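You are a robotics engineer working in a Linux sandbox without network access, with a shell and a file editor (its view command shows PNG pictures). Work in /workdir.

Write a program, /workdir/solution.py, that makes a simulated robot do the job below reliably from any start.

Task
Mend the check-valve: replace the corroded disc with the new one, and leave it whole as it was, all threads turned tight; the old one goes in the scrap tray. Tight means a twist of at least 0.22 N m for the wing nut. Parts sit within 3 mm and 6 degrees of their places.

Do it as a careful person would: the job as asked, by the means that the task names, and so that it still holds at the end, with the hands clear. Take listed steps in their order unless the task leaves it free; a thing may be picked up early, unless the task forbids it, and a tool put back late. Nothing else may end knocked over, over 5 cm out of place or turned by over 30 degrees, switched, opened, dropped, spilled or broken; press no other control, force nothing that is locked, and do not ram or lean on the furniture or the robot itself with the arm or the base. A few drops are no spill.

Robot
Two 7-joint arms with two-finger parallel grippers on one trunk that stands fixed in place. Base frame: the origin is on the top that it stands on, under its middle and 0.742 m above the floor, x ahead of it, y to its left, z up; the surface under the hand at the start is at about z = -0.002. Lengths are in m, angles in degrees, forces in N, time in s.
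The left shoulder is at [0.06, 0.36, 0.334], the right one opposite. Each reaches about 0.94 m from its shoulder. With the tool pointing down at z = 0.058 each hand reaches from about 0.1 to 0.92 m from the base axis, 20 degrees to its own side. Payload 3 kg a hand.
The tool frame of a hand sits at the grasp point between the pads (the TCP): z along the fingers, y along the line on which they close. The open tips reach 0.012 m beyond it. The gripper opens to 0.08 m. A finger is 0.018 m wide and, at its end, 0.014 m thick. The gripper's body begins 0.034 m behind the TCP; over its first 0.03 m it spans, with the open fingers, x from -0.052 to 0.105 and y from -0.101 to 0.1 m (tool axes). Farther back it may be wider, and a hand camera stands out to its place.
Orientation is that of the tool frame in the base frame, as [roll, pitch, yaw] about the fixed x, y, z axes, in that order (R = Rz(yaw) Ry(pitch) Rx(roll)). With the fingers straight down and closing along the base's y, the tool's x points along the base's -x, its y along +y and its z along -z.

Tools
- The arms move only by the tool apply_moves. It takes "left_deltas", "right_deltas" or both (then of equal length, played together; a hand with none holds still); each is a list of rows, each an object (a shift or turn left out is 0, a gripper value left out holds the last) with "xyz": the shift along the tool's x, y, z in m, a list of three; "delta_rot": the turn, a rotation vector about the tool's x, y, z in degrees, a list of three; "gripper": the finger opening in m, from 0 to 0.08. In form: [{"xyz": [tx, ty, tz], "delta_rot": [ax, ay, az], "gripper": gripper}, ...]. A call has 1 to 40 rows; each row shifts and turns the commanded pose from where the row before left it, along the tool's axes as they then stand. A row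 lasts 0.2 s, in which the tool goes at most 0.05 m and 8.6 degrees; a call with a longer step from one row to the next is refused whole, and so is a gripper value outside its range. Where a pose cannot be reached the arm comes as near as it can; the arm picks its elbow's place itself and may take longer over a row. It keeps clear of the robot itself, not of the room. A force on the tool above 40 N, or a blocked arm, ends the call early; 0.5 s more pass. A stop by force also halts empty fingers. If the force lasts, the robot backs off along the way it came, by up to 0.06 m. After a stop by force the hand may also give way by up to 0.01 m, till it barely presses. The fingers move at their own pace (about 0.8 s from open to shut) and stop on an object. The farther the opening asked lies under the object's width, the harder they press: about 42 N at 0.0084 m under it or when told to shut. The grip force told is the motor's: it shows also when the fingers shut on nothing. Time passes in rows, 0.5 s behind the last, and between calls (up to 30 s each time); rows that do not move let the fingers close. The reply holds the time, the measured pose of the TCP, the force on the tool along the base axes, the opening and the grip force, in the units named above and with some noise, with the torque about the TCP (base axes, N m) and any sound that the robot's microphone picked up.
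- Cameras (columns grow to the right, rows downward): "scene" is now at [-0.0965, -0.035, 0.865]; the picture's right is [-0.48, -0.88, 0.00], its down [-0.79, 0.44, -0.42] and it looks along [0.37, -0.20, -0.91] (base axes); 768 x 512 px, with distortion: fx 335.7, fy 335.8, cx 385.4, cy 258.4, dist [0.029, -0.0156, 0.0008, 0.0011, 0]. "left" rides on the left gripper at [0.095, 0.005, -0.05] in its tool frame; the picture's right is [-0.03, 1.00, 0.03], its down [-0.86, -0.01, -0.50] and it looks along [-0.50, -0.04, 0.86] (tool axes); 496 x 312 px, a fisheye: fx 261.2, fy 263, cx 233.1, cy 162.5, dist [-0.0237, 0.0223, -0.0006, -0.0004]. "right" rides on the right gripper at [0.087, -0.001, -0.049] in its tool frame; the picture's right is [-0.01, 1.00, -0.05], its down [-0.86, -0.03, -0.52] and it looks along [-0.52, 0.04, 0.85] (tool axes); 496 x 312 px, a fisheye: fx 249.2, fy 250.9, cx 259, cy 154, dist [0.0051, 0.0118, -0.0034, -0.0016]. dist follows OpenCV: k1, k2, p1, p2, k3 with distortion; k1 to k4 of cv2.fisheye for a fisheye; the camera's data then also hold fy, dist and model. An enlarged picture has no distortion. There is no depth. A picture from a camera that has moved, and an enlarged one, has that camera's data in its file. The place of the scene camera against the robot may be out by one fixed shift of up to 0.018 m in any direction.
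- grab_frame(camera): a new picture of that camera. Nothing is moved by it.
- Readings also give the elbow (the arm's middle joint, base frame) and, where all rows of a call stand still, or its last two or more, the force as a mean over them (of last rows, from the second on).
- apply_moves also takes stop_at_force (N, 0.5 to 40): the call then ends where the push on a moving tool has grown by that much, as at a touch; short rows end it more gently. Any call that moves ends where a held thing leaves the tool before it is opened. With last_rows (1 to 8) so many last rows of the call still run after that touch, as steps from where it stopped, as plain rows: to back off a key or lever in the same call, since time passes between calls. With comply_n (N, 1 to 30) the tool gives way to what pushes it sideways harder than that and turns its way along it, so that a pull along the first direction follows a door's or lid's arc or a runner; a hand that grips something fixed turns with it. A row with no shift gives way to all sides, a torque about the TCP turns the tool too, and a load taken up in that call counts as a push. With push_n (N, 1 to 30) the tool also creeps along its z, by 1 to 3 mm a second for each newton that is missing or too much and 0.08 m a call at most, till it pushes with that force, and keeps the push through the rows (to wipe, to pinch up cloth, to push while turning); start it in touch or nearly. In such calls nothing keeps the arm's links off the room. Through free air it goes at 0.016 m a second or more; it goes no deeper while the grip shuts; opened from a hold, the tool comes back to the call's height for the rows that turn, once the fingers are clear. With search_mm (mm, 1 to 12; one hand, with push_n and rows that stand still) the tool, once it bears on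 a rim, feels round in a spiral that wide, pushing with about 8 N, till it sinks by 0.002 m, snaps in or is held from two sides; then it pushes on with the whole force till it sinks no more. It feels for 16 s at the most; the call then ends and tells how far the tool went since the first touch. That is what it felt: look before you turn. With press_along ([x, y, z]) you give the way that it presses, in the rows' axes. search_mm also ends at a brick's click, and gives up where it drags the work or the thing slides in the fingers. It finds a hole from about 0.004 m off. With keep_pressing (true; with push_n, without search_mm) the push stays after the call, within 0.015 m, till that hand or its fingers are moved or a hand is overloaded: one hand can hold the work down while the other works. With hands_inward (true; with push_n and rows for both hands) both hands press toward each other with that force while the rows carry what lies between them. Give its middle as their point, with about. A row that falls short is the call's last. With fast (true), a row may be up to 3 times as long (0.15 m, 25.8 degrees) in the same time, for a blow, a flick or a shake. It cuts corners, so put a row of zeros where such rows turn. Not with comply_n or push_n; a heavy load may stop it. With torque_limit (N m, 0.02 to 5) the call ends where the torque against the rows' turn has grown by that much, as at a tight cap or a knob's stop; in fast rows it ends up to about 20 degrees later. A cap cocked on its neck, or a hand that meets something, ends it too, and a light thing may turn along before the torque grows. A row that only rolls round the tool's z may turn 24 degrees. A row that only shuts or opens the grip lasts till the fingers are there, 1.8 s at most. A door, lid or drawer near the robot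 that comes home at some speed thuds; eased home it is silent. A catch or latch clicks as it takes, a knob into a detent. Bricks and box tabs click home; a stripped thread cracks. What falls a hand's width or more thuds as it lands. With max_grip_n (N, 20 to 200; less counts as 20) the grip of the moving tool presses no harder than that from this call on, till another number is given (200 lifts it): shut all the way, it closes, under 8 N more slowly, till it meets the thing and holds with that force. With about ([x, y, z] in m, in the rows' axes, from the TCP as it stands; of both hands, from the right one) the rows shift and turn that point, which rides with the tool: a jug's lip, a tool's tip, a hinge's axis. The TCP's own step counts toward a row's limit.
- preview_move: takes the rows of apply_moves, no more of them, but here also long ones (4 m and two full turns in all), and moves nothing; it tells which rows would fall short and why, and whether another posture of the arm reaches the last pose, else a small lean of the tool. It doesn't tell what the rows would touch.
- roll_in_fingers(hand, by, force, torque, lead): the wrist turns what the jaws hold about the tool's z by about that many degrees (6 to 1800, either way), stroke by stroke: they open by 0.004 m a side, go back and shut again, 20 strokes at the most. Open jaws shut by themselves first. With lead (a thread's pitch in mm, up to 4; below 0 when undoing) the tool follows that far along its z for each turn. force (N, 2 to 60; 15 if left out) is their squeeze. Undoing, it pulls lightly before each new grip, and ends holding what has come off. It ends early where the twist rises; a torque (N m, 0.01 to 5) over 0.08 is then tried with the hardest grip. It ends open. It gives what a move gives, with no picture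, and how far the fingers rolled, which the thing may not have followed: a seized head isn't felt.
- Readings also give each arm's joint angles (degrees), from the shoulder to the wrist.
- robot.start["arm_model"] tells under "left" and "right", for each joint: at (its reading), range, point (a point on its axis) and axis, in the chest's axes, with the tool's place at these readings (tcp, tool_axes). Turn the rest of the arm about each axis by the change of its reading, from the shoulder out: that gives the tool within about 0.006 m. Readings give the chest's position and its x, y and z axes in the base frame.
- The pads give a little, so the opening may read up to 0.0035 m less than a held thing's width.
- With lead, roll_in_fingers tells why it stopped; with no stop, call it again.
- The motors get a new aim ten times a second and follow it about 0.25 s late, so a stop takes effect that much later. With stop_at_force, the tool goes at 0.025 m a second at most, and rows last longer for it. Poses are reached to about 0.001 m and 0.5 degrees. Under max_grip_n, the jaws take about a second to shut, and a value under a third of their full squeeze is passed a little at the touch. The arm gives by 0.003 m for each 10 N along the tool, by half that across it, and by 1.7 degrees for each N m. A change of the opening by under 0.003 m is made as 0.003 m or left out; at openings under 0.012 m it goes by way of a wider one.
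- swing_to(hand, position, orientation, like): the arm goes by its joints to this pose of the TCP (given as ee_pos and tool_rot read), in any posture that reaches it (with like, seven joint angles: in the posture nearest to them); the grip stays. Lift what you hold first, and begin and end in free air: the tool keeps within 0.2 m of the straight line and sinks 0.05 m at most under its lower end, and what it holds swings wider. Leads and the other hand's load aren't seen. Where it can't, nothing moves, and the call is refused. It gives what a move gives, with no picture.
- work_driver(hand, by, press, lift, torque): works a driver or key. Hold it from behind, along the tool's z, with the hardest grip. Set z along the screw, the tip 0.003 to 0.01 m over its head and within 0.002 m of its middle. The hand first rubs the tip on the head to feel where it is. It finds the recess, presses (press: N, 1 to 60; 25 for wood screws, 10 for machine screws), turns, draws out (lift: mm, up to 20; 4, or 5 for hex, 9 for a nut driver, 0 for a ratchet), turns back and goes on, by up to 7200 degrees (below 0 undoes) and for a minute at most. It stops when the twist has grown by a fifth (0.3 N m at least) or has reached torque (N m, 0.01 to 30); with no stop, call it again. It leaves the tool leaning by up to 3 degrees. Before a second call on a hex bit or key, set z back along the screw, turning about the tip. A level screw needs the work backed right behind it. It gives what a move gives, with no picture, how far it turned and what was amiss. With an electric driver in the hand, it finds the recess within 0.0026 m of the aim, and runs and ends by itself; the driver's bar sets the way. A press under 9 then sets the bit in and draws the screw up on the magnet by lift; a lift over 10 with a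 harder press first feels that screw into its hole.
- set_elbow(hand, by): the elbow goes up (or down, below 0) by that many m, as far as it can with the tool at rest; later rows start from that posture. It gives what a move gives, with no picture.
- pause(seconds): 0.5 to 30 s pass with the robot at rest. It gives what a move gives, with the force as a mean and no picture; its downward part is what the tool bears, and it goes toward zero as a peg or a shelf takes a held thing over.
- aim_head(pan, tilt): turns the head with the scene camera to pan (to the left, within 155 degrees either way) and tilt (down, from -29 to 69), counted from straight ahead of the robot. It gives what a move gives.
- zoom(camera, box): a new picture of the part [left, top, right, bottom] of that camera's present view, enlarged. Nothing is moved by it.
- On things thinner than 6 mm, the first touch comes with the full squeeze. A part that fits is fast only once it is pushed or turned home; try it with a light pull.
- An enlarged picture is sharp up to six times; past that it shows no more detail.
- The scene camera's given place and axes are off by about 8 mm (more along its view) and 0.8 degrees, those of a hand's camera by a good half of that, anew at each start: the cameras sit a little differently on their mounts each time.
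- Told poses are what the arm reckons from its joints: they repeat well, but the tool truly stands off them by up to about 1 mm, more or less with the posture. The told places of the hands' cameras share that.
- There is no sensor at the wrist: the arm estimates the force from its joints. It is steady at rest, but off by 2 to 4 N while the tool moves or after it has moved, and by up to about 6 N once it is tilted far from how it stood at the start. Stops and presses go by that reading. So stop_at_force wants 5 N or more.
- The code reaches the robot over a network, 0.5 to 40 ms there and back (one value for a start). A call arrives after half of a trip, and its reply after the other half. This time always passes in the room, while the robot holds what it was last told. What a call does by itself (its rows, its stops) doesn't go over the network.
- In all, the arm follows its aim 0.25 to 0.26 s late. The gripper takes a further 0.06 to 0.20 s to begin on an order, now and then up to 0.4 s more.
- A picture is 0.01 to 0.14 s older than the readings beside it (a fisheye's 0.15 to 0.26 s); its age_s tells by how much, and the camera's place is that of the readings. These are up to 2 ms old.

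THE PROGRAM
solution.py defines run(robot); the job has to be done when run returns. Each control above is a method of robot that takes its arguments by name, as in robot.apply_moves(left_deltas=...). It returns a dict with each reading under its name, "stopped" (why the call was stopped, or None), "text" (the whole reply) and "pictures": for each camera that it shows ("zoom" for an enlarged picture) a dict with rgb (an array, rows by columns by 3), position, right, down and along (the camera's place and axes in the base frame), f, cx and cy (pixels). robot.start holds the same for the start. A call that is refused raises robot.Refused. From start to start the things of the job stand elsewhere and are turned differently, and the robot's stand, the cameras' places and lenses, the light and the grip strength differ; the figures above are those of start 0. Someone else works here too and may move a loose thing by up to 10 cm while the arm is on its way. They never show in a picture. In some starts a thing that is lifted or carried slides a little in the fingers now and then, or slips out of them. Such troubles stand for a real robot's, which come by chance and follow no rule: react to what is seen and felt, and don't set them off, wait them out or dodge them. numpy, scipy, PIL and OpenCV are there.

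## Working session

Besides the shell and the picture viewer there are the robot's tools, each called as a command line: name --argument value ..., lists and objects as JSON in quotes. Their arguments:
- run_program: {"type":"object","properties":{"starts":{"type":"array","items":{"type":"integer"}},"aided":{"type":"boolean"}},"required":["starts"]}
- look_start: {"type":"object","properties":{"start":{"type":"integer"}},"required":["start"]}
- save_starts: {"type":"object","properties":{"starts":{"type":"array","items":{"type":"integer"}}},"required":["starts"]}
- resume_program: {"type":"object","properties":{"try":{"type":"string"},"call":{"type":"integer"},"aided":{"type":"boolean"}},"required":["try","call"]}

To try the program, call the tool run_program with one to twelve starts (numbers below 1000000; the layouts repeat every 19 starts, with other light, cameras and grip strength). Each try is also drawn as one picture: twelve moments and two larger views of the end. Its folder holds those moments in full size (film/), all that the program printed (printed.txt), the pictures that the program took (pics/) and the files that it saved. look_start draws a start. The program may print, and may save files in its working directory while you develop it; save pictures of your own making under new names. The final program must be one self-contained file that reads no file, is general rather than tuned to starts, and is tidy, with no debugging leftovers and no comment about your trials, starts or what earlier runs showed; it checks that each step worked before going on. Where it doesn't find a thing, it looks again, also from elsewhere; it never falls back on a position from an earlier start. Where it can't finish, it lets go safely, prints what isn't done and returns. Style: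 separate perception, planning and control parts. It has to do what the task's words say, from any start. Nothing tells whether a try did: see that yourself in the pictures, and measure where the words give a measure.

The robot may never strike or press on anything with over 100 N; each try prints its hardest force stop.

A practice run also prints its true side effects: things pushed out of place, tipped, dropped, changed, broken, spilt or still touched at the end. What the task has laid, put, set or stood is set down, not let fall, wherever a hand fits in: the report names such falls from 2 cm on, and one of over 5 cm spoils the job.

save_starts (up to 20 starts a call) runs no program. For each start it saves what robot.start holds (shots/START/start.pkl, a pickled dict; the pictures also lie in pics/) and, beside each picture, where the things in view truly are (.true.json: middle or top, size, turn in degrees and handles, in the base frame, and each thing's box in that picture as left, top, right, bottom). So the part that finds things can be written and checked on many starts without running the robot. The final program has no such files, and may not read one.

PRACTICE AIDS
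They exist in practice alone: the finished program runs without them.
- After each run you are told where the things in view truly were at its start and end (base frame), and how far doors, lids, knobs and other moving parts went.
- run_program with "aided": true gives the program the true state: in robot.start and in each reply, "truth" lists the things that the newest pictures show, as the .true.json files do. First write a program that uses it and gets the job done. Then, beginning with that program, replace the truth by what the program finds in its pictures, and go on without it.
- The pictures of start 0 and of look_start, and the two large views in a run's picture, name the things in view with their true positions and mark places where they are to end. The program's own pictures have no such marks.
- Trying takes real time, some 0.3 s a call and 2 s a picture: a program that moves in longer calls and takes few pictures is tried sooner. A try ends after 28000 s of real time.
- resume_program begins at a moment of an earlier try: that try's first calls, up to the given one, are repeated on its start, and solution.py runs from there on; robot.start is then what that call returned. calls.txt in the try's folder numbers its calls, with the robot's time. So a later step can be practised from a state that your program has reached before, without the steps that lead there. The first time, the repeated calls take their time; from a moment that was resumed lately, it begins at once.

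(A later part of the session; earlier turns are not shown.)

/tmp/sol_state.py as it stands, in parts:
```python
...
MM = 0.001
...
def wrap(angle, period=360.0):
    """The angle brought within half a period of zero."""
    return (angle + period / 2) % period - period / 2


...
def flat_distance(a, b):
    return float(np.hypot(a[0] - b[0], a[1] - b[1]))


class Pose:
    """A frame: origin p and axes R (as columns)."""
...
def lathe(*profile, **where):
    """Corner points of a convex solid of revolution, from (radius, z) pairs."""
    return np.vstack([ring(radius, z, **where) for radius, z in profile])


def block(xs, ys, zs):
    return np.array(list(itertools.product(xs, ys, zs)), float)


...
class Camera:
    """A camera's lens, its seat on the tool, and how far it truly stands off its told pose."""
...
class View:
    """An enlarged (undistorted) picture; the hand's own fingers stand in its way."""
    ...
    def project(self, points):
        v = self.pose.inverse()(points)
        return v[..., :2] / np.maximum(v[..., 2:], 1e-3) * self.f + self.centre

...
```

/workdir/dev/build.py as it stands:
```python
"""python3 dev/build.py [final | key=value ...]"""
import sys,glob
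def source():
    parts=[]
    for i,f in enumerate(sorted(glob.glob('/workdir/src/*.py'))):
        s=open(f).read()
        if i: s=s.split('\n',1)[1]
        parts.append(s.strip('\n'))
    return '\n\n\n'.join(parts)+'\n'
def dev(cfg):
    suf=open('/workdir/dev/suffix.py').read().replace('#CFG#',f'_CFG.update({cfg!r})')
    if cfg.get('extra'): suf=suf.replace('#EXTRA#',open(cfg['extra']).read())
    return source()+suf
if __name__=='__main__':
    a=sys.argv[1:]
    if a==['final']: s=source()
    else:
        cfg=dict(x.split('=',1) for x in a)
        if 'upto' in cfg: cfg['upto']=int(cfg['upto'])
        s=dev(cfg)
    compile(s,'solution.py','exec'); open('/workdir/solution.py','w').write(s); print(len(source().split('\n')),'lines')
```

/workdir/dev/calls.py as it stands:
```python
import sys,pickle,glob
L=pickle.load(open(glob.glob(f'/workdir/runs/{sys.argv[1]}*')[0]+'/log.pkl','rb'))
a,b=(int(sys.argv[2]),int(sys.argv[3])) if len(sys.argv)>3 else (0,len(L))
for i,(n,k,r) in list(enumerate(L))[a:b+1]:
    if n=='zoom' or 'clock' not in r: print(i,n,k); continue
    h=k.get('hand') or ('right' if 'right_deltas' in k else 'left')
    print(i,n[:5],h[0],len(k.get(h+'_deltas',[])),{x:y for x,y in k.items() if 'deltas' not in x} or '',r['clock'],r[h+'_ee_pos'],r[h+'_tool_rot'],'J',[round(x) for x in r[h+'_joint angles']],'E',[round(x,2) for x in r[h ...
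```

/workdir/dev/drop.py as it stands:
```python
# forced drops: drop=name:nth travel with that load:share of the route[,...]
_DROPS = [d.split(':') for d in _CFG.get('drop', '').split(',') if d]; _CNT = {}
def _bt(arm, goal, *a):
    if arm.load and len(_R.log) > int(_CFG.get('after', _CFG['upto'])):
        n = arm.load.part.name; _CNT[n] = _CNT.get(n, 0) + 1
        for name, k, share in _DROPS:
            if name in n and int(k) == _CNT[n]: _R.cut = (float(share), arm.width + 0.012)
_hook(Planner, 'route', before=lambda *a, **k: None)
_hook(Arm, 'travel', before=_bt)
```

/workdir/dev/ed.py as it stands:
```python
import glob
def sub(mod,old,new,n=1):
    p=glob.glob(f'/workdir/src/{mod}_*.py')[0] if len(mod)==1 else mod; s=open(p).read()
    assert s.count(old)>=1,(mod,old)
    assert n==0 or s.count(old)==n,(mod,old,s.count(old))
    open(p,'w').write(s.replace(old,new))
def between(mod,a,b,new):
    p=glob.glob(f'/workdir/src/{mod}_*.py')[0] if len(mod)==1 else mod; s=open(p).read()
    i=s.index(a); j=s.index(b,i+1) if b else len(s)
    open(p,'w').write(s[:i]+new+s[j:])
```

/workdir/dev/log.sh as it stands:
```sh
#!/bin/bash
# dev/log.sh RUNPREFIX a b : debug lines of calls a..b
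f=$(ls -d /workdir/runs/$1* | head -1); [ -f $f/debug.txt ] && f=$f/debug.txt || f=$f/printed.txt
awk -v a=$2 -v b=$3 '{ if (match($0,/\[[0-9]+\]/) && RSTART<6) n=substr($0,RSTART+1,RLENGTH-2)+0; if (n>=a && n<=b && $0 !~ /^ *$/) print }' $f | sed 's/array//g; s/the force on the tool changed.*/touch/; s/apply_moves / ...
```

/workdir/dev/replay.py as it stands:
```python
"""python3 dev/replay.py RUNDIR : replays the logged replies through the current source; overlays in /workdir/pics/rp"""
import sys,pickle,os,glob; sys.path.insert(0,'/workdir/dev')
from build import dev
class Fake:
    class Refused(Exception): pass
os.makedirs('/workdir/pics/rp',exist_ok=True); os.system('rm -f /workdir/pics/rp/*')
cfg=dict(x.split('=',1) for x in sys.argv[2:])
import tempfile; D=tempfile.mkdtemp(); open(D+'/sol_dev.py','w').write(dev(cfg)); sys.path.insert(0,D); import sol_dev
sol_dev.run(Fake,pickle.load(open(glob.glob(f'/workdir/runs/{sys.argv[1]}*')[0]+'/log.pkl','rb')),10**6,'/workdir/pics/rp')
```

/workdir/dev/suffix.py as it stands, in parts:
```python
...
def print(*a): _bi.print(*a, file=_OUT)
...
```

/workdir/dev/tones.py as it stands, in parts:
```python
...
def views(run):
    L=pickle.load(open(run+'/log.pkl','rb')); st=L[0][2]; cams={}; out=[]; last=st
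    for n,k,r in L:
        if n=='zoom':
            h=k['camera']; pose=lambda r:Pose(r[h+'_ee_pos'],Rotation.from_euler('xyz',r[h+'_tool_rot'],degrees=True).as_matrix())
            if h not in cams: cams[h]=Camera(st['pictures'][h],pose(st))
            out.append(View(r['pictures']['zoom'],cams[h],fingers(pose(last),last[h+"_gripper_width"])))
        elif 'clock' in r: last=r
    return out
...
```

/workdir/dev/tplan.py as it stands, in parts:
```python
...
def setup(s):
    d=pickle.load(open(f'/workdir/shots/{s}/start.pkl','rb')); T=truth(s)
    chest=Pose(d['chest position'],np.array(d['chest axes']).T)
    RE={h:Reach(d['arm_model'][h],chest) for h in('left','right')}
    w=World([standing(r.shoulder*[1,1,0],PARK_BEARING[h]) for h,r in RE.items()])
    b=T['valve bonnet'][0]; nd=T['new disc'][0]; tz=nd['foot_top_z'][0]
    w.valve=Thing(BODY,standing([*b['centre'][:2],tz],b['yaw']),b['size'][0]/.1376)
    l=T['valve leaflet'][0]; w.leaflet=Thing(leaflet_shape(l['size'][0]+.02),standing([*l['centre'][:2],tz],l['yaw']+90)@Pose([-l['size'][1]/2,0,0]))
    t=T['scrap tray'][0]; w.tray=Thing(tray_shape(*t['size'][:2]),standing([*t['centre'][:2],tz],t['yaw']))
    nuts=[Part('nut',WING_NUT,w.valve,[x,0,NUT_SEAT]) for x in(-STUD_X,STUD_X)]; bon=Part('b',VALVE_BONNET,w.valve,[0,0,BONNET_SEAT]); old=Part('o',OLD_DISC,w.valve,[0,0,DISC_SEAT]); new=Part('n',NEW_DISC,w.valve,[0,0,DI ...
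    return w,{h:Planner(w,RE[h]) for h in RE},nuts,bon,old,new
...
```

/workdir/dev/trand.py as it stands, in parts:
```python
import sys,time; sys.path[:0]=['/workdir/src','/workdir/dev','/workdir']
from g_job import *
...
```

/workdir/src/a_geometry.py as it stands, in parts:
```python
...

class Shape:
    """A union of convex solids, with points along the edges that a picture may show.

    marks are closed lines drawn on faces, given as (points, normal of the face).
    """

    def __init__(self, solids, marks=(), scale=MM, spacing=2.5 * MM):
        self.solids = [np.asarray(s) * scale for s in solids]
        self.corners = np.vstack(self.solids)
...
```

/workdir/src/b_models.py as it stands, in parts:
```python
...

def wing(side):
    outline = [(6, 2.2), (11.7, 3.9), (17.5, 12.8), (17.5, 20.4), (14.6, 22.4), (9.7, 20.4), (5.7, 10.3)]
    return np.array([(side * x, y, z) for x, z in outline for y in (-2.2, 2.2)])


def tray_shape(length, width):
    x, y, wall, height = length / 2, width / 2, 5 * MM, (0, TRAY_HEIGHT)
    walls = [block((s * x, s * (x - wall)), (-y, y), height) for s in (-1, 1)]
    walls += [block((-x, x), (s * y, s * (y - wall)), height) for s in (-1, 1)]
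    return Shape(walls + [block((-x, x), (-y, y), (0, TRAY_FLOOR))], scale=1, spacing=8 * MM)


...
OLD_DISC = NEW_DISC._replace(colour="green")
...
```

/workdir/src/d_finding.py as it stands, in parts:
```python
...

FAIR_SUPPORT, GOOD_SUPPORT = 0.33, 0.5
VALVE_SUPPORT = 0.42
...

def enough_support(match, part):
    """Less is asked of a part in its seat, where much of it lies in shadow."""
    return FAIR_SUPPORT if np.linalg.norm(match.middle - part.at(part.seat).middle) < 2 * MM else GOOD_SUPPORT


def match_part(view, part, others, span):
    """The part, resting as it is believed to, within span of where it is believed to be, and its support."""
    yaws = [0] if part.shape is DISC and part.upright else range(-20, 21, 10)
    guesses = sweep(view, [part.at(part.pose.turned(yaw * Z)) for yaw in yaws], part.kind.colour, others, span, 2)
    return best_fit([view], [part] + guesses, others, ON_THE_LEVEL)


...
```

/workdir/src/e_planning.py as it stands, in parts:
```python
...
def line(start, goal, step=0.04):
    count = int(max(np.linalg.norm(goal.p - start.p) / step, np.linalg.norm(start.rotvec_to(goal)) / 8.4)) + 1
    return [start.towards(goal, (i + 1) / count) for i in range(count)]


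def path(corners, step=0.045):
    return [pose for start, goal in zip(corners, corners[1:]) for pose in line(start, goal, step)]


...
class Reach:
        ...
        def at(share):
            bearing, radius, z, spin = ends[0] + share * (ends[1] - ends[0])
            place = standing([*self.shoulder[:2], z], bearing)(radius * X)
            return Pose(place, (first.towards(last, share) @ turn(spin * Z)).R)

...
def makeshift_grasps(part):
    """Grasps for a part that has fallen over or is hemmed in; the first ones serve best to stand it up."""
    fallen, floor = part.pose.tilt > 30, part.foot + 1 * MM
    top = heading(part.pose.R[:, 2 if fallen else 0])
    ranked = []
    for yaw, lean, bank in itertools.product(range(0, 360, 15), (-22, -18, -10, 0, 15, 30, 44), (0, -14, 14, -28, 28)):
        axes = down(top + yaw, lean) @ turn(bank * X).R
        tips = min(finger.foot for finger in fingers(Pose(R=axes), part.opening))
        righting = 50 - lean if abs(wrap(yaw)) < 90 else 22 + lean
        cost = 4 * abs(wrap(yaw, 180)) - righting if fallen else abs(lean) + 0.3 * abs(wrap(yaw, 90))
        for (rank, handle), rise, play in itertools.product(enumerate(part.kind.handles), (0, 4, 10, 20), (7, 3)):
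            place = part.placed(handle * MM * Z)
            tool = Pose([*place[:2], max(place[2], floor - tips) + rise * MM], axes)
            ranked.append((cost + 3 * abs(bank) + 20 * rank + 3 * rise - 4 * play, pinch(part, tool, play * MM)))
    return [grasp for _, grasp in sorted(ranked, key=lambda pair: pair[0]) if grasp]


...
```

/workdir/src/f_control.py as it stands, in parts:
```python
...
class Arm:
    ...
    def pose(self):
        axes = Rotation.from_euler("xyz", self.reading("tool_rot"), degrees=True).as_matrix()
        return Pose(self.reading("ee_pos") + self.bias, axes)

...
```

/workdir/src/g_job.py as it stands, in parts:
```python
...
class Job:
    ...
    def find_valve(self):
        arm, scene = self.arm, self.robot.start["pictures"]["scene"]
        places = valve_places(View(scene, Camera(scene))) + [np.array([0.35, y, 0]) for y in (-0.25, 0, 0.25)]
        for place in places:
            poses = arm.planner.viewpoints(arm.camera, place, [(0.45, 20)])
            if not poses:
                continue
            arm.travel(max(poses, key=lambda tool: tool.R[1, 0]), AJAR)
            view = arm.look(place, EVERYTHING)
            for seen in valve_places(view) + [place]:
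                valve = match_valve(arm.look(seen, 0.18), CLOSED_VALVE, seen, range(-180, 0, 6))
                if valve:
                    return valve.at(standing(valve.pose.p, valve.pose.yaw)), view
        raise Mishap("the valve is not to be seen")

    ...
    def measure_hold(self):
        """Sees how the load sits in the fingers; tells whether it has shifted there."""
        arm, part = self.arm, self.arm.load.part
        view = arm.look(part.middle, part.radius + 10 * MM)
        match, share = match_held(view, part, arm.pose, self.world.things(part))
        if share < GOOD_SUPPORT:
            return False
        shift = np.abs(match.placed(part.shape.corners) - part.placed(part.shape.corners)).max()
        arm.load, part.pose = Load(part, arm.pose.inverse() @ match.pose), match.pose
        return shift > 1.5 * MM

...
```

View /workdir/pics/v.png

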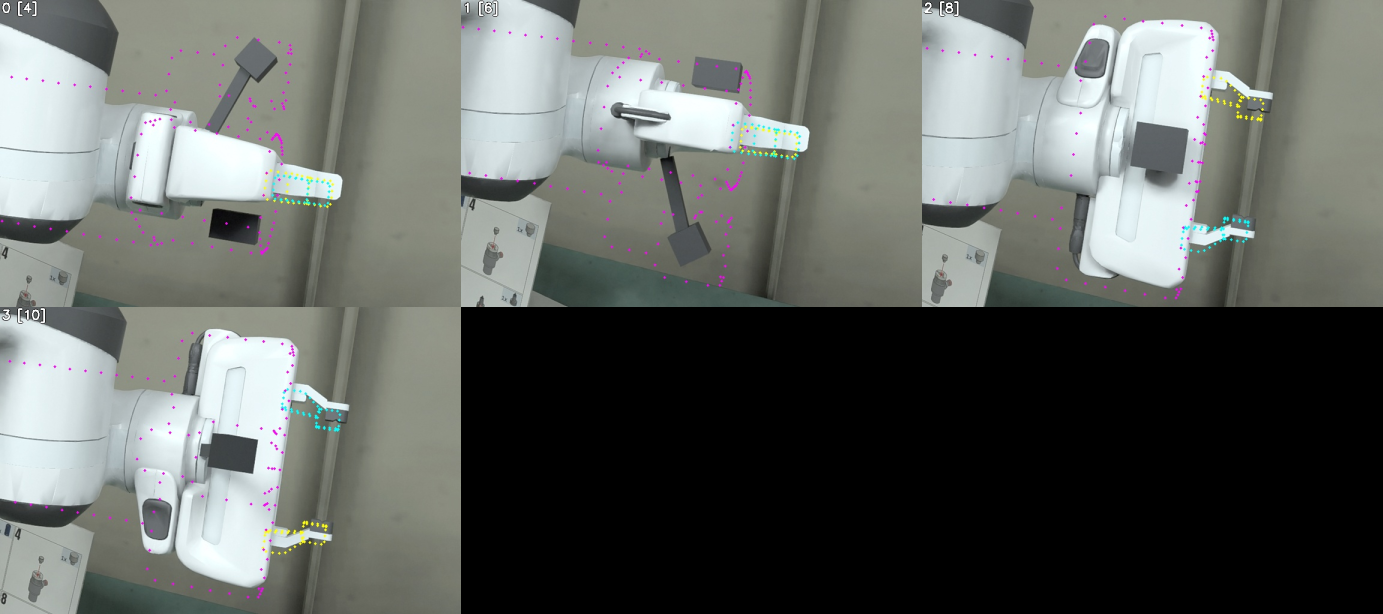

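```bash
cd /workdir && cat > /tmp/t.py <<'E'
import sys,pickle; sys.path[:0]=['/workdir/src']
from g_job import *
L=pickle.load(open('/workdir/runs/026_start0/log.pkl','rb')); cam=Camera(L[2][2]['pictures']['scene'])
V=[]
for i in (4,6,8,10):
    r=L[i-1][2]; tool=Pose(r['left_ee_pos'],Rotation.from_euler('xyz',r['left_tool_rot'],degrees=True).as_matrix()); V.append((View(L[i][2]['pictures']['zoom'],cam),tool))
# camera shift from finger tips
v,t=V[2]; print(v.project(t([[0,.047,.012],[0,-.047,.012]]))*.6, v.rgb.shape)
obs=np.array([[1272-922,102],[1253-922,228]])/.6; pr=v.project(t([[0,.047,.012],[0,-.047,.012]])); d=(obs.mean(0)-pr.mean(0)); print(d, np.linalg.norm(obs[0]-obs[1])/np.linalg.norm(pr[0]-pr[1]))
ims=[]
for (v,t),ax,c in zip(V,(0,0,1,1),(0,0,-.05,.1)):
    S=2.4; a,z=np.meshgrid(np.arange(-110,125,1/S),np.arange(-150,20,1/S)); P=np.zeros(a.shape+(3,)); P[...,ax]=a/1e3; P[...,1-ax]=c; P[...,2]=z/1e3
    m=(v.project(t(P))+d).astype(np.float32); im=cv2.remap(v.rgb[:,:,::-1].copy(),m,None,cv2.INTER_LINEAR)
    for g in range(-100,121,20):
        cv2.line(im,(int((g+110)*S),0),(int((g+110)*S),999),(0,255,255),1); cv2.putText(im,str(g),(int((g+110)*S),400),0,.4,(0,0,255))
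    for g in range(-140,20,20):
        cv2.line(im,(0,int((g+150)*S)),(999,int((g+150)*S)),(0,255,255),1); cv2.putText(im,str(g),(0,int((g+150)*S)),0,.4,(0,0,255))
    ims.append(im)
cv2.imwrite('/workdir/pics/v.png',np.vstack([np.hstack(ims[:2]),np.hstack(ims[2:])]))
M=[]
for s in range(39):
    d=pickle.load(open(f'/workdir/shots/{s}/start.pkl','rb'))
    for h in('left','right'):
        M.append(Camera(d['pictures'][h],Pose(d[h+'_ee_pos'],Rotation.from_euler('xyz',d[h+'_tool_rot'],degrees=True).as_matrix())).mount.p*1e3)
M=np.array(M); print(M[0],M.min(0),M.mean(0),M.max(0))
E
python3 /tmp/t.py
```

```text
[[339.58063524 110.48218934]
 [324.77144622 230.89850716]] (512, 768, 3)
[13.87326545 -9.48391375] 1.050286581374164
[ 97.11101474   5.81085785 -51.07978805] [ 82.6         -7.65093708 -51.75893387] [ 88.89061066  -0.18483389 -47.76424848] [ 97.40683296   7.05598109 -44.19434763]
```

View /workdir/pics/v.png

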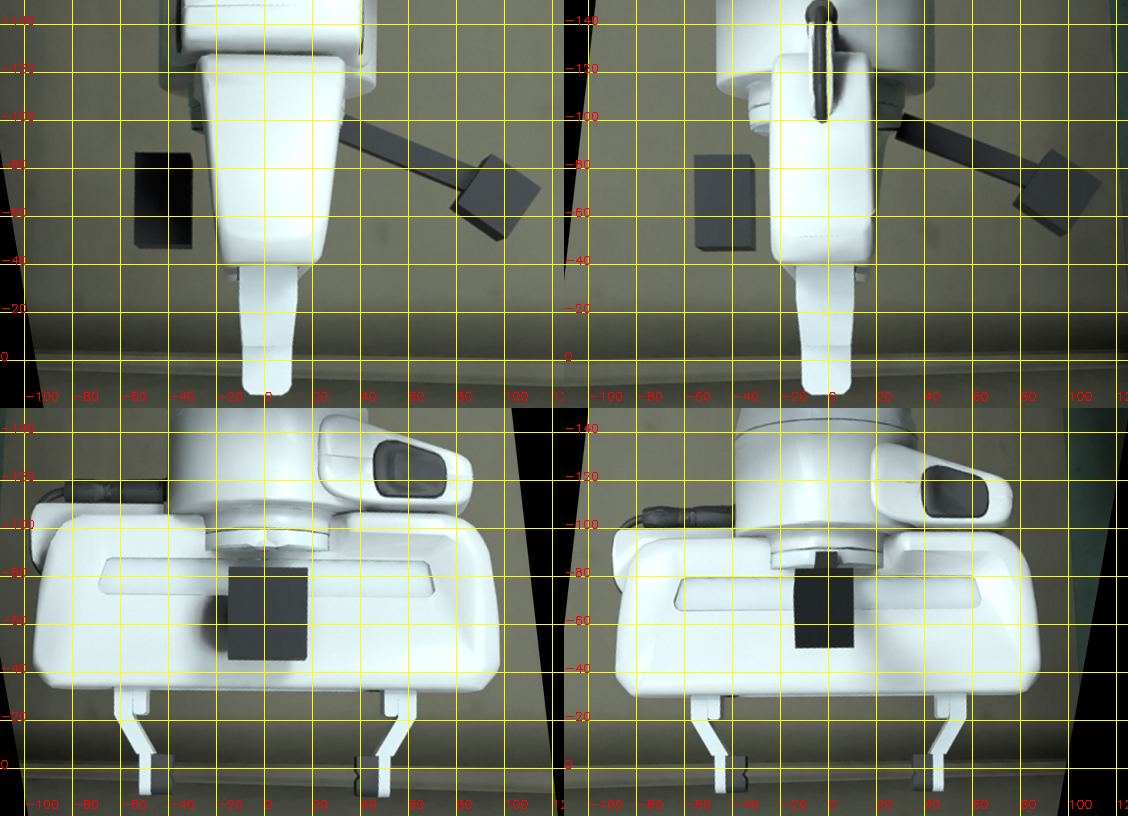

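```bash
cd /workdir/dev && python3 - <<'E'
from ed import *
between('b','PALM = ','WRIST = ','''PALM = Shape([np.vstack([block((-20, 20), (-101, 101), [-34]), block((-31, 31), (-103, 103), (-95, -135))]),
              block((-53, -20), (-18, 18), (-42, -85)), slab([(95, -45), (115, -71), (95, -88), (74, -61)], 16),
              slab([(28, -88), (82, -66), (88, -80), (28, -102)], 7),
              lathe((46, -100), (62, -165), (62, -295), corners=12)], spacing=12 * MM)
''')
between('b','def wing(','def tray_shape','''def wing(side):
    outline = [(6, 2.2), (11.7, 3.9), (17.5, 12.8), (17.5, 20.4), (14.6, 22.4), (9.7, 20.4), (5.7, 10.3)]
    return slab([(side * x, z) for x, z in outline], 2.2)


''')
sub('a','''class Shape:''','''def slab(outline, half_width):
    """Corner points of a plate along y, from the (x, z) pairs of its outline."""
    return np.array([(x, y, z) for x, z in outline for y in (-half_width, half_width)], float)


class Shape:''')
sub('e','''    for yaw, lean, bank in itertools.product(range(0, 360, 15), (-22, -18, -10, 0, 15, 30, 44), (0, -14, 14, -28, 28)):
''','''    leans = (-32, -27, -20, -10, 0, 15, 30, 40, 47, 54)
    for yaw, lean, bank in itertools.product(range(0, 360, 15), leans, (0, -12, 12, -24, 24)):
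''')
sub('e','righting = 50 - lean if abs(wrap(yaw)) < 90 else 22 + lean','righting = 55 - lean if abs(wrap(yaw)) < 90 else 35 + lean')
E
cd /workdir; export OMP_NUM_THREADS=1 OPENBLAS_NUM_THREADS=1; (timeout 550 python3 dev/trand.py bonnet 30 > /tmp/a.txt 2>&1 &  timeout 550 python3 dev/trand.py nut 60 > /tmp/b.txt 2>&1; wait); grep -hE "NONE|Coun|Err" /tmp/a.txt /tmp/b.txt; grep -h " [lr] [23] " /tmp/b.txt
```

```text
Counter({'rest0': 21, 'rest122': 7, 'rest45': 1, 'rest36': 1})
6 16 0 [-11. -70.] NONE [np.float64(0.11)] 21.9s
17 2 116 [ 66. -67.] NONE [np.float64(0.1)] 6.4s
22 2 90 [ 65. -24.] NONE [np.float64(0.1)] 7.4s
24 2 90 [-24.  95.] NONE [np.float64(0.29)] 9.3s
27 2 0 [16. 67.] NONE [np.float64(0.1)] 18.6s
29 17 90 [160.  -7.] NONE [np.float64(0.1)] 8.4s
30 10 116 [-35.  71.] NONE [np.float64(0.11)] 7.6s
47 0 116 [113. -73.] NONE [] 6.5s
57 12 90 [-45. -38.] NONE [np.float64(0.1)] 9.6s
58 12 0 [-60. -43.] NONE [np.float64(0.1)] 19.4s
Counter({'rest90': 15, 'rest0': 13, 'rest116': 12, 'none': 10, 'rest36': 3, 'rest30': 2, 'rest45': 2, 'rest10': 2, 'rest24': 1})
1 0 116 [  41. -123.] r 3 idx 3325 3466 skew 74 open 26 rest 116 1.3 9.0s
28 9 90 [ -4. -73.] l 3 idx 375 4042 skew 21 open 27 rest 90 1.2 7.4s
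36 12 0 [123. -18.] r 3 idx 259 6524 skew 75 open 49 rest 0 1.3 13.1s
38 4 90 [ 92. -64.] r 3 idx 452 3990 skew 5 open 30 rest 24 1.4 6.3s
45 18 116 [45. 45.] l 3 idx 1446 3764 skew 54 open 32 rest 116 1.4 8.2s
53 10 90 [-30. -68.] l 3 idx 3905 4114 skew 86 open 33 rest 90 1.2 8.5s
```

```bash
cd /workdir && sed -i "s/^if _CFG.get('loose'): Arm.arrive = .*/_arr = Arm.arrive\ndef _arrive(s, steps, opening=None, **o):\n    if _R.old and len(_R.log) <= _R.upto:\n        s.move([steps[-1]], opening, **o)\n        if not s.pose.near(steps[-1], 1.5 * MM, 1): s.aim = s.pose\n        if 'approached as far' in s.reply['text'] and not s.pose.near(steps[-1], 8 * MM, 4): raise Mishap('fell short')\n    else: _arr(s, steps, opening, **o)\nArm.arrive = _arrive/" dev/suffix.py && python3 dev/replay.py 023_start9 | grep -E "MISH|stop:|The valve|Error"; python3 dev/build.py extra=dev/drop.py replay=/workdir/runs/023_start9/log.pkl upto=126 drop=corroded:1:0.55,new:1:0.45 stop=put_in
```

```text
The valve has its new disc and is closed tight; the corroded disc is in the scrap tray.
1711 lines
```

resume_program --try "runs/023_start9" --call 126 --aided true

```text
start 9: the program ran to its end; ended at 686 s after 144 calls; force stops 0; side effects: none; picture: runs/027_start9/film.png
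truly, at the start (base frame, m): new disc middle [0.405, -0.091, 0.027], turned -158.0 degrees; valve bonnet middle [0.404, -0.222, 0.083], turned -85.0 degrees; wing nut middle [0.399, -0.166, 0.083], turned -85.0 degrees; wing nut middle [0.409, -0.278, 0.085], turned -178.0 degrees; scrap tray top [0.356, -0.437, -0.005], turned -64.0 degrees; valve leaflet middle [0.638, -0.092, 0.121], turned -89.0 degrees; scrap tray middle [0.356, -0.437, 0.006], turned -64.0 degrees; clamping nut middle [0.417, -0.645, 0.0], turned -92.0 degrees; clamping nut middle [0.349, -0.646, 0.0], turned -76.0 degrees; channel plate middle [0.411, -0.78, 0.008], turned -93.0 degrees; channel plate middle [0.335, -0.788, 0.008], turned -85.0 degrees; channel plate middle [0.531, -0.775, 0.008], turned -85.0 degrees; plate rest middle [0.386, -0.803, -0.001], turned -88.0 degrees; channel plate middle [0.275, -0.805, 0.008], turned -85.0 degrees
truly, at the end (base frame, m): new disc middle [0.404, -0.222, 0.055], turned -151.0 degrees; valve bonnet middle [0.224, -0.161, 0.013], turned -85.0 degrees; wing nut middle [0.303, -0.043, 0.003], turned -11.0 degrees; wing nut middle [0.353, 0.038, 0.003], turned 166.0 degrees; corroded disc middle [0.353, -0.422, 0.031], turned -47.0 degrees; scrap tray top [0.356, -0.437, -0.005], turned -64.0 degrees; scrap tray middle [0.356, -0.437, 0.006], turned -64.0 degrees; valve leaflet middle [0.638, -0.092, 0.121], turned -89.0 degrees; clamping nut middle [0.417, -0.645, 0.0], turned -92.0 degrees; clamping nut middle [0.349, -0.646, 0.0], turned -76.0 degrees
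[127] the corroded disc left the fingers
[155] neither hand has room or reach for the corroded disc
[190] the new disc left the fingers
[213] neither hand has room or reach for the new disc
[227] the new disc is not where it was
[241] neither hand has room or reach for the new disc
stop: asked
calls 269 clock 686 real 289 cpu 58
```

```bash
cd /workdir && dev/log.sh 027_start9 127 270 170 | grep -v "touch$\|free_hand"; python3 dev/calls.py 027_start9 155 170 | grep -v zoom | cut -c1-210
```

```text
 [127] 
[127] 351s MISHAP the corroded disc left the fingers
[129] 354s == scrap corroded disc left
[135] 367s tray [ 358. -435.3 -8.7] yaw 25.9 [150. 120. 60.] err [2. 1.7 0.3] yaw 89.9 tilt 0.0/0 #35
[143] 386s anyhow corroded disc [ 405.3 -334.8 21. ] yaw -43.8 sup 0.22 err [109.3 -75. 11.6] yaw -45.8 tilt 92.4/109 ['#36', '#37', '#38']
[149] 409s sightings corroded disc [([ 264.7, -290.1, 16.8])] ['#39', '#40', '#41']
[155] 427s anyhow corroded disc [ 260.2 -309.9 19.5] yaw -104.7 sup 0.64 err [ 0.5 -0.3 -0.2] yaw 73.3 tilt 109.1/109 ['#42', '#43', '#44']
[155] 427s MISHAP neither hand has room or reach for the corroded disc
[157] 438s match corroded disc [ 260.4 -308.9 19.5] yaw -104.7 sup 0.70 err [ 0.7 0.7 -0.2] yaw 73.3 tilt 109.1/109 #45
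[161] 445s held corroded disc shift [-0.7 0.5 0.4] turn [0. 0.8 0.2] sup 0.85 err [-0. -0.6 -1. ] yaw 72.8 tilt 108.2/109 #46
[163] 451s bare True [213.8 -22.5 -8.7] #47
[165] 454s held corroded disc shift [ 0.2 -0.1 0.4] turn [0. 0.1 0.1] sup 0.73 err [-1. -0. -0.] yaw -62.8 tilt 23.8/24 #48
[166] 458s lowered, left -0.0 F [-2.1 -1. 1.6]
[169] 461s match corroded disc [214.8 -16.8 -8.7] yaw -135.7 sup 0.55 err [-0.2 -0.8 0.1] yaw -57.7 tilt 0.0/0 #49
[171] 466s match corroded disc [215.6 -16.1 -8.7] yaw -135.0 sup 0.56 err [ 0.6 -0.1 0.1] yaw -57.0 tilt 0.0/0 #50
[175] 471s held corroded disc shift [ 1.2 0.4 -0.3] turn [-0. -0.8 0.4] sup 0.52 err [0.4 0.2 0.6] yaw -58.4 tilt 0.8/0 #51
[177] 478s tray seen 0.73 err [2. 1.7 0.3] yaw 89.9 tilt 0.0/0 #52
[179] 480s held corroded disc shift [-0.3 -0.2 0.5] turn [0. 0.3 0.1] sup 0.68 err [-0.5 -0.2 0. ] yaw -58.5 tilt 0.3/1 #53
[180] 484s lowered, left 0.2 F [ 1. -0.9 -2.6]
[183] 487s match corroded disc [ 353.4 -422.5 -4.7] yaw 75.9 sup 0.69 err [ 0.4 -0.5 0.1] yaw -57.1 tilt 0.0/0 #54
[183] 487s == put_in new disc left
[185] 492s match new disc [405.3 -91.4 -8.3] yaw -146.7 sup 0.86 err [ 0.3 -0.4 0.6] yaw 11.3 tilt 0.0/0 #55
[189] 498s held new disc shift [-0.5 0.5 0.8] turn [ 0. -0.1 0. ] sup 0.87 err [ 0.2 -0.3 -0.2] yaw 11.3 tilt 0.1/0 #56
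 [190] 
[190] 501s MISHAP the new disc left the fingers
[192] 504s == put_in new disc left
[200] 523s anyhow new disc [ 406.8 -214. 68.2] yaw -102.1 sup 0.20 err [ -74. -179. 48.9] yaw -42.1 tilt 108.3/109 ['#57', '#58', '#59']
[206] 545s sightings new disc [([475.8, -13. , 16.5]), ([ 357.2, -391.8, 112. ]), ([ 556.8, -470. , 72.6])] ['#60', '#61', '#62']
[213] 564s anyhow new disc [464.1 -29.4 19.8] yaw -98.8 sup 0.69 err [0.1 0.3 0.1] yaw -38.8 tilt 109.1/109 ['#63', '#64', '#65']
[213] 564s MISHAP neither hand has room or reach for the new disc
[215] 577s match new disc [464.7 -29.3 19.8] yaw 81.3 sup 0.82 err [0.7 0.5 0.1] yaw -38.7 tilt 109.1/109 #66
[219] 583s held new disc shift [-1. 0.4 1.1] turn [-0. 0.2 -0.1] sup 0.85 err [ 0.4 -0.1 -1.2] yaw -39.3 tilt 108.9/109 #67
[221] 586s bare True [393.8 -52.5 -8.7] #68
[223] 588s held new disc shift [-0.2 -0.1 -0. ] turn [-0. -0.1 -0. ] sup 0.84 err [-0.4 -0.3 -1.1] yaw -39.8 tilt 108.8/108 #69
[224] 592s lowered, left -0.5 F [ 0.3 0.3 -0.6]
[227] 595s match new disc [397.7 -49.4 -8.7] yaw 81.5 sup 0.16 err [-15.3 -26.4 19.1] yaw -36.5 tilt 0.0/109 #70
[227] 595s MISHAP the new disc is not where it was
[228] 597s == put_in new disc left
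[234] 614s sightings new disc [([405.7, -35.1, 22.7])] ['#71', '#72', '#73']
[241] 630s anyhow new disc [395.7 -52.2 20.1] yaw -129.9 sup 0.65 err [ 0.3 -0.2 0.4] yaw -67.9 tilt 109.0/109 ['#74', '#75', '#76']
[241] 630s MISHAP neither hand has room or reach for the new disc
[244] 643s match new disc [396.7 -50.3 20.1] yaw -129.7 sup 0.69 err [1.1 1.8 0.4] yaw -67.7 tilt 109.0/109 #77
[248] 649s held new disc shift [-2.5 0.5 1.9] turn [0. 0.2 0.6] sup 0.87 err [-0.7 -1.2 -0.7] yaw -68.0 tilt 108.7/108 #78
[250] 654s bare True [253.8 57.5 -8.7] #79
[252] 656s held new disc shift [ 0.6 -0.1 -0.5] turn [-0. 0.3 -0.2] sup 0.85 err [ 0.7 -0.2 -0.1] yaw 33.3 tilt 23.6/24 #80
[253] 660s lowered, left -0.1 F [0.1 0. 1.7]
[256] 663s match new disc [254.4 52.2 -8.7] yaw 61.9 sup 0.85 err [0.4 0.2 0.1] yaw 33.9 tilt 0.0/0 #81
[258] 667s match new disc [254. 51.5 -8.7] yaw 61.1 sup 0.83 err [-0. -0.5 0.1] yaw 33.1 tilt 0.0/0 #82
[262] 672s held new disc shift [0.3 0.2 0.3] turn [ 0. -0.3 1.5] sup 0.85 err [ 0. -0.1 -0.8] yaw 31.7 tilt 0.5/0 #83
[264] 676s held new disc shift [-0.1 0.2 0. ] turn [0. 0. 0.8] sup 0.83 err [ 0.3 0.3 -0.7] yaw 30.9 tilt 0.3/1 #84
[265] 683s lowered, left -0.7 F [-0.7 -0.2 -2.9]
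[268] 686s match new disc [ 403.3 -221.8 18.8] yaw 61.4 sup 0.56 err [-0.7 0.2 -0.3] yaw 32.4 tilt 0.0/0 #85
stop: asked
156 apply l 20  438.4 [0.2647, -0.2728, 0.061] [179.9, 9.9, 82.7] J [79, 40, -7, 106, 19, 26, -40] E [0.12, 0.1, 0.52] F [-1.3, 0.4, 0.5] T 0.1 w 0.0269 
158 apply l 13 {'stop_at_force': 10} 441.7 [0.2659, -0.271, 0.007] [179.9, 9.9, 82.7] J [77, 47, -5, 104, 20, 22, -41] E [0.13, 0.08, 0.49] F [1.0, -0.4, -0.4] T 0.12 w 0.0269 
159 apply l 2  443.0 [0.2649, -0.2716, 0.0067] [179.9, 9.9, 82.7] J [77, 47, -5, 104, 20, 22, -41] E [0.13, 0.08, 0.49] F [1.2, -0.8, -0.5] T 0.07 w 0.0129 
160 apply l 7  444.9 [0.2652, -0.271, 0.0466] [179.9, 9.8, 82.7] J [78, 41, -6, 106, 18, 25, -40] E [0.12, 0.1, 0.52] F [-1.2, -0.5, -3.6] T -0.01 w 0.0129 
162 apply l 26  451.1 [0.201, -0.0326, 0.1206] [178.8, -74.7, -141.1] J [51, 20, -6, 143, 80, 79, 17] E [0.19, 0.22, 0.6] F [-2.1, -0.8, -1.6] T 0.11 w 0.0129 
164 apply l 8  453.6 [0.2009, -0.0325, 0.0604] [178.9, -74.5, -141.4] J [52, 31, -6, 138, 82, 79, 10] E [0.21, 0.18, 0.56] F [-1.6, 0.1, 0.2] T 0.2 w 0.0129 
166 apply l 37 {'stop_at_force': 6} 457.5 [0.2011, -0.0318, 0.0347] [178.8, -74.5, -141.3] J [51, 36, -6, 136, 82, 79, 8] E [0.22, 0.17, 0.54] F [-2.1, -1.0, 1.6] T 0.14 w 0.0129 stopped in row 16 (left hand): 
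167 apply l 2  458.9 [0.2011, -0.0318, 0.0347] [178.8, -74.5, -141.3] J [51, 36, -6, 136, 82, 79, 8] E [0.22, 0.17, 0.54] F [-2.0, -1.4, 1.3] T 0.14 w 0.0297 
168 apply l 7  460.8 [0.201, -0.0314, 0.0845] [178.8, -74.5, -141.3] J [51, 27, -6, 141, 80, 79, 13] E [0.2, 0.2, 0.58] F [-1.2, 0.0, 1.8] T 0.07 w 0.0297 
170 apply l 23  466.3 [0.215, -0.016, 0.0857] [179.8, -21.9, 92.4] J [73, 14, -3, 140, -8, 47, -11] E [0.11, 0.21, 0.62] F [-0.9, 1.2, 1.2] T 0.14 w 0.0297 
```

```bash
cd /workdir/dev && python3 - <<'E'
from ed import *
sub('/workdir/dev/drop.py','''        for name, k, share in _DROPS:
            if name in n and int(k) == _CNT[n]:''','''        seat = flat_distance(goal.p, arm.load.part.seat.p) < .02 and flat_distance(goal.p, arm.pose.p) > .02; _CNT['s' + n] = _CNT.get('s' + n, 0) + seat
        for name, k, share in _DROPS:
            if name in n and (k == str(_CNT[n]) or seat and k == f"s{_CNT['s' + n]}"):''')
sub('d','FAIR_SUPPORT, GOOD_SUPPORT = 0.33, 0.5','FAIR_SUPPORT, GOOD_SUPPORT = 0.35, 0.48')
between('d','def enough_support','def match_part','''def enough_support(match, part):
    """Less is asked of the corroded disc, which is as green as the bench, and of a part in the shadow of its seat."""
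    in_seat = np.linalg.norm(match.middle - part.at(part.seat).middle) < 2 * MM
    return FAIR_SUPPORT if in_seat or part.kind is OLD_DISC else GOOD_SUPPORT


''')
sub('g','''        if share < GOOD_SUPPORT:
            return False''','''        if share < enough_support(match, part):
            return False''')
E
cd ..; python3 dev/build.py extra=dev/drop.py replay=/workdir/runs/023_start9/log.pkl upto=164 drop=nut:s1:0.6,nut:s2:0.85,nut:s3:0.99,nut:s4:0.85 stop=start_thread
```

```text
1712 lines
```

resume_program --try "runs/023_start9" --call 164 --aided true

```text
start 9: the program ran to its end; ended at 1201 s after 317 calls; force stops 1, the hardest at 40 N; side effects: none; picture: runs/028_start9/film.png
truly, at the start (base frame, m): new disc middle [0.405, -0.091, 0.027], turned -158.0 degrees; valve bonnet middle [0.404, -0.222, 0.083], turned -85.0 degrees; wing nut middle [0.399, -0.166, 0.083], turned -85.0 degrees; wing nut middle [0.409, -0.278, 0.085], turned -178.0 degrees; scrap tray top [0.356, -0.437, -0.005], turned -64.0 degrees; valve leaflet middle [0.638, -0.092, 0.121], turned -89.0 degrees; scrap tray middle [0.356, -0.437, 0.006], turned -64.0 degrees; clamping nut middle [0.417, -0.645, 0.0], turned -92.0 degrees; clamping nut middle [0.349, -0.646, 0.0], turned -76.0 degrees; channel plate middle [0.411, -0.78, 0.008], turned -93.0 degrees; channel plate middle [0.335, -0.788, 0.008], turned -85.0 degrees; channel plate middle [0.531, -0.775, 0.008], turned -85.0 degrees; plate rest middle [0.386, -0.803, -0.001], turned -88.0 degrees; channel plate middle [0.275, -0.805, 0.008], turned -85.0 degrees
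truly, at the end (base frame, m): new disc middle [0.404, -0.222, 0.055], turned -157.0 degrees; valve bonnet middle [0.403, -0.222, 0.082], turned -84.0 degrees; wing nut middle [0.242, -0.064, -0.001], turned 92.0 degrees; wing nut middle [0.353, 0.038, 0.003], turned 166.0 degrees; corroded disc middle [0.35, -0.422, 0.031], turned 65.0 degrees; scrap tray top [0.356, -0.437, -0.005], turned -64.0 degrees; injector leaflet middle [0.525, 0.469, 0.121], turned -67.0 degrees; cap nut middle [0.334, 0.316, 0.021], turned -53.0 degrees
[165] the wing nut left the fingers
[188] the wing nut left the fingers
[212] neither hand has room or reach for the wing nut
[226] the wing nut is not where it was
[240] neither hand has room or reach for the wing nut
[244] the left arm was stopped: stopped in row 1 (left hand): the force on the tool passed its limit at 40 N (
[245] neither hand has room or reach for the wing nut
[268] the wing nut left the fingers
[292] neither hand has room or reach for the wing nut
[307] the wing nut is not where it was
Stopped because the wing nut is not where it was. Not done: screw the first nut on; screw the second nut on; tighten both nuts in turn.
calls 479 clock 1201 real 701 cpu 163
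```

```bash
cd /workdir && dev/log.sh 028_start9 165 470 150 | grep -v "touch$\|free_hand\|bare True\|^ *\[[0-9]*\] *$" | head -60
```

```text
[165] 428s MISHAP the wing nut left the fingers
[167] 431s == screw_on wing nut left
[173] 446s sightings wing nut [([341.7, -94.1, 3.7])] ['#48', '#49', '#50']
[181] 464s anyhow wing nut [341.3 -94.3 -8.2] yaw -95.7 sup 0.84 err [ 0.2 -0.2 0.1] yaw 0.3 tilt 0.6/0 ['#51', '#52', '#53']
[183] 476s match wing nut [341.5 -93.8 -8.2] yaw 84.2 sup 0.84 err [0.5 0.2 0.1] yaw 0.2 tilt 0.0/0 #54
[187] 482s held wing nut shift [-1.5 0.6 1.1] turn [ 0. -0.3 -0.1] sup 0.88 err [ 0.5 -0.9 -1. ] yaw 0.3 tilt 0.3/0 #55
[188] 488s MISHAP the wing nut left the fingers
[190] 491s == screw_on wing nut left
[198] 505s anyhow wing nut [ 393.9 -146.9 80. ] yaw 171.4 sup 0.30 err [ 60.8 -32.5 73.2] yaw 6.4 tilt 133.6/90 ['#56', '#57', '#58']
[204] 532s sightings wing nut [([ 341.4, -114.7, 1.4])] ['#59', '#60', '#61']
[212] 548s anyhow wing nut [ 338.6 -122.6 -1. ] yaw 165.1 sup 0.78 err [0.5 0.3 0.2] yaw 0.1 tilt 89.1/90 ['#62', '#63', '#64']
[212] 548s MISHAP neither hand has room or reach for the wing nut
[214] 562s match wing nut [ 339.3 -122.7 -1. ] yaw 165.3 sup 0.86 err [1.2 0.2 0.2] yaw 0.3 tilt 89.1/90 #65
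[218] 570s held wing nut shift [-0.3 0.2 -1.2] turn [ 4.6 3.8 -3.6] sup 0.81 err [ 0.5 -1.7 -1.1] yaw 1.8 tilt 88.7/90 #66
[222] 579s held wing nut shift [-0.1 -0.2 0.1] turn [ 0. -0. -0.] sup 0.86 err [-1.8 -0.9 -1.2] yaw 2.1 tilt 88.5/90 #68
[223] 583s lowered, left -0.5 F [-0.3 0.1 1.1]
[226] 586s match wing nut [295.3 -64.9 -8.7] yaw 63.1 sup 0.14 err [9.3 0.1 3.6] yaw -12.9 tilt 0.0/90 #69
[226] 586s MISHAP the wing nut is not where it was
[227] 588s == screw_on wing nut left
[233] 603s sightings wing nut [([285.5, -63.7, 15.2])] ['#70', '#71', '#72']
[240] 622s anyhow wing nut [275.1 -62.1 -0.6] yaw 75.5 sup 0.77 err [-0. 0.1 0.4] yaw -0.5 tilt 90.2/90 ['#73', '#74', '#75']
[240] 622s MISHAP neither hand has room or reach for the wing nut
[242] 635s match wing nut [274.6 -62.3 -0.6] yaw 75.4 sup 0.84 err [-0.5 -0.1 0.4] yaw -0.6 tilt 90.2/90 #76
 [244] stops so far: 1, the hardest at 40 N stopped in row 1 (left hand): the force on the tool passed its limit at 40 N (the readings are from after 
[244] 640s MISHAP the left arm was stopped: stopped in row 1 (left hand): the force on the tool passed its limit at 40 N (the readings are from after 
[245] 642s == screw_on wing nut left
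[245] 642s MISHAP neither hand has room or reach for the wing nut
[247] 646s match wing nut [268.9 -65. -0.6] yaw 41.7 sup 0.84 err [-0.6 -0.4 0.4] yaw -0.3 tilt 90.2/90 #77
[249] 651s match wing nut [269.6 -65.1 -0.6] yaw 41.3 sup 0.76 err [ 0. -0.6 0.4] yaw -0.7 tilt 90.2/90 #78
[253] 656s held wing nut shift [-1.4 0.5 0.9] turn [-0.2 0.4 1.3] sup 0.89 err [-0.6 0.3 -0.6] yaw -0.8 tilt 89.8/90 #79
[257] 665s held wing nut shift [ 0.1 -0.2 -0.1] turn [ 0. -0.3 -0.2] sup 0.87 err [ 0.9 0.2 -0.7] yaw -0.3 tilt 30.2/30 #81
[258] 669s lowered, left -0.4 F [-1. 1.3 2.3]
[261] 671s match wing nut [262. -65.1 -8.7] yaw 148.9 sup 0.88 err [-0. -0.1 -0.4] yaw -0.1 tilt 0.0/0 #82
[263] 676s match wing nut [261.7 -64.9 -8.7] yaw 149.0 sup 0.85 err [-0.3 0.1 -0.4] yaw 0.0 tilt 0.0/0 #83
[267] 682s held wing nut shift [-1.3 0.2 0.7] turn [-0. -0.2 0.2] sup 0.87 err [ 0.7 -0.1 -1.2] yaw -0.1 tilt 0.2/0 #84
 [268] stops so far: 1, the hardest at 40 N
[268] 687s MISHAP the wing nut left the fingers
[270] 690s == screw_on wing nut left
[278] 705s anyhow wing nut [ 390.6 -149.6 82.2] yaw 64.0 sup 0.23 err [ 46.2 -190.9 72.7] yaw 78.0 tilt 125.3/0 ['#85', '#86', '#87']
[285] 733s sightings wing nut [([ 219.4, -216.9, 5.2])] ['#88', '#89', '#90']
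[292] 752s anyhow wing nut [ 221.7 -218.2 4. ] yaw -42.1 sup 0.85 err [-0. -0.6 -0.1] yaw -0.1 tilt 117.0/118 ['#91', '#92', '#93']
[292] 752s MISHAP neither hand has room or reach for the wing nut
[295] 770s match wing nut [ 220.9 -218.4 4. ] yaw 138.1 sup 0.83 err [-0.8 -0.9 -0.1] yaw 0.1 tilt 117.0/118 #94
[299] 776s held wing nut shift [-2.5 -0. 1.5] turn [ 0. -4.7 0.2] sup 0.86 err [ 0.4 0.3 -1.3] yaw -0.1 tilt 121.8/118 #95
[303] 783s held wing nut shift [ 0.4 0.3 -0.4] turn [ 0. 1.3 -0.1] sup 0.84 err [ 0.2 0.3 -1.7] yaw -0.2 tilt 120.3/118 #97
[304] 787s lowered, left -1.2 F [-0.9 0.9 1.5]
[307] 790s match wing nut [240.9 -52.9 -8.7] yaw 75.1 sup 0.18 err [-3.1 10.1 3.6] yaw -17.9 tilt 0.0/118 #98
[307] 790s MISHAP the wing nut is not where it was
[308] 792s == screw_on wing nut left
[314] 803s sightings wing nut [([247.1, -60.4, 6.6]), ([ 378.7, -126.7, 27.8]), ([ 403.3, -123.3, 37.2])] ['#99', '#100', '#101']
[321] 821s anyhow wing nut [253.8 -62.7 4.4] yaw -87.2 sup 0.80 err [-0.1 -0.3 0.2] yaw -0.2 tilt 117.7/118 ['#102', '#103', '#104']
[321] 821s MISHAP neither hand has room or reach for the wing nut
[323] 839s match wing nut [252.3 -62.5 4.4] yaw 91.7 sup 0.72 err [-1.7 0.2 0.2] yaw -1.3 tilt 117.7/118 #105
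[327] 844s held wing nut shift [-1.8 0.3 2.1] turn [-0. 0.3 -0. ] sup 0.84 err [ 1.1 0.4 -1.3] yaw -1.2 tilt 117.4/118 #106
[331] 850s held wing nut shift [-0.1 -0.3 0.1] turn [-0. 0.1 0.1] sup 0.84 err [ 1.1 0.7 -1.1] yaw -1.3 tilt 117.3/118 #108
[332] 854s lowered, left -1.0 F [ 0.7 -0.6 0. ]
[335] 857s match wing nut [238.7 -63.3 -8.7] yaw 56.9 sup 0.23 err [-4.3 -0.3 3.6] yaw -36.1 tilt 0.0/118 #109
[335] 857s MISHAP the wing nut is not where it was
[336] 859s == screw_on wing nut left
[342] 871s sightings wing nut [([246.1, -61.2, 6.5]), ([ 378.7, -126.8, 27.1]), ([ 403.1, -122.3, 38.1])] ['#110', '#111', '#112']
```

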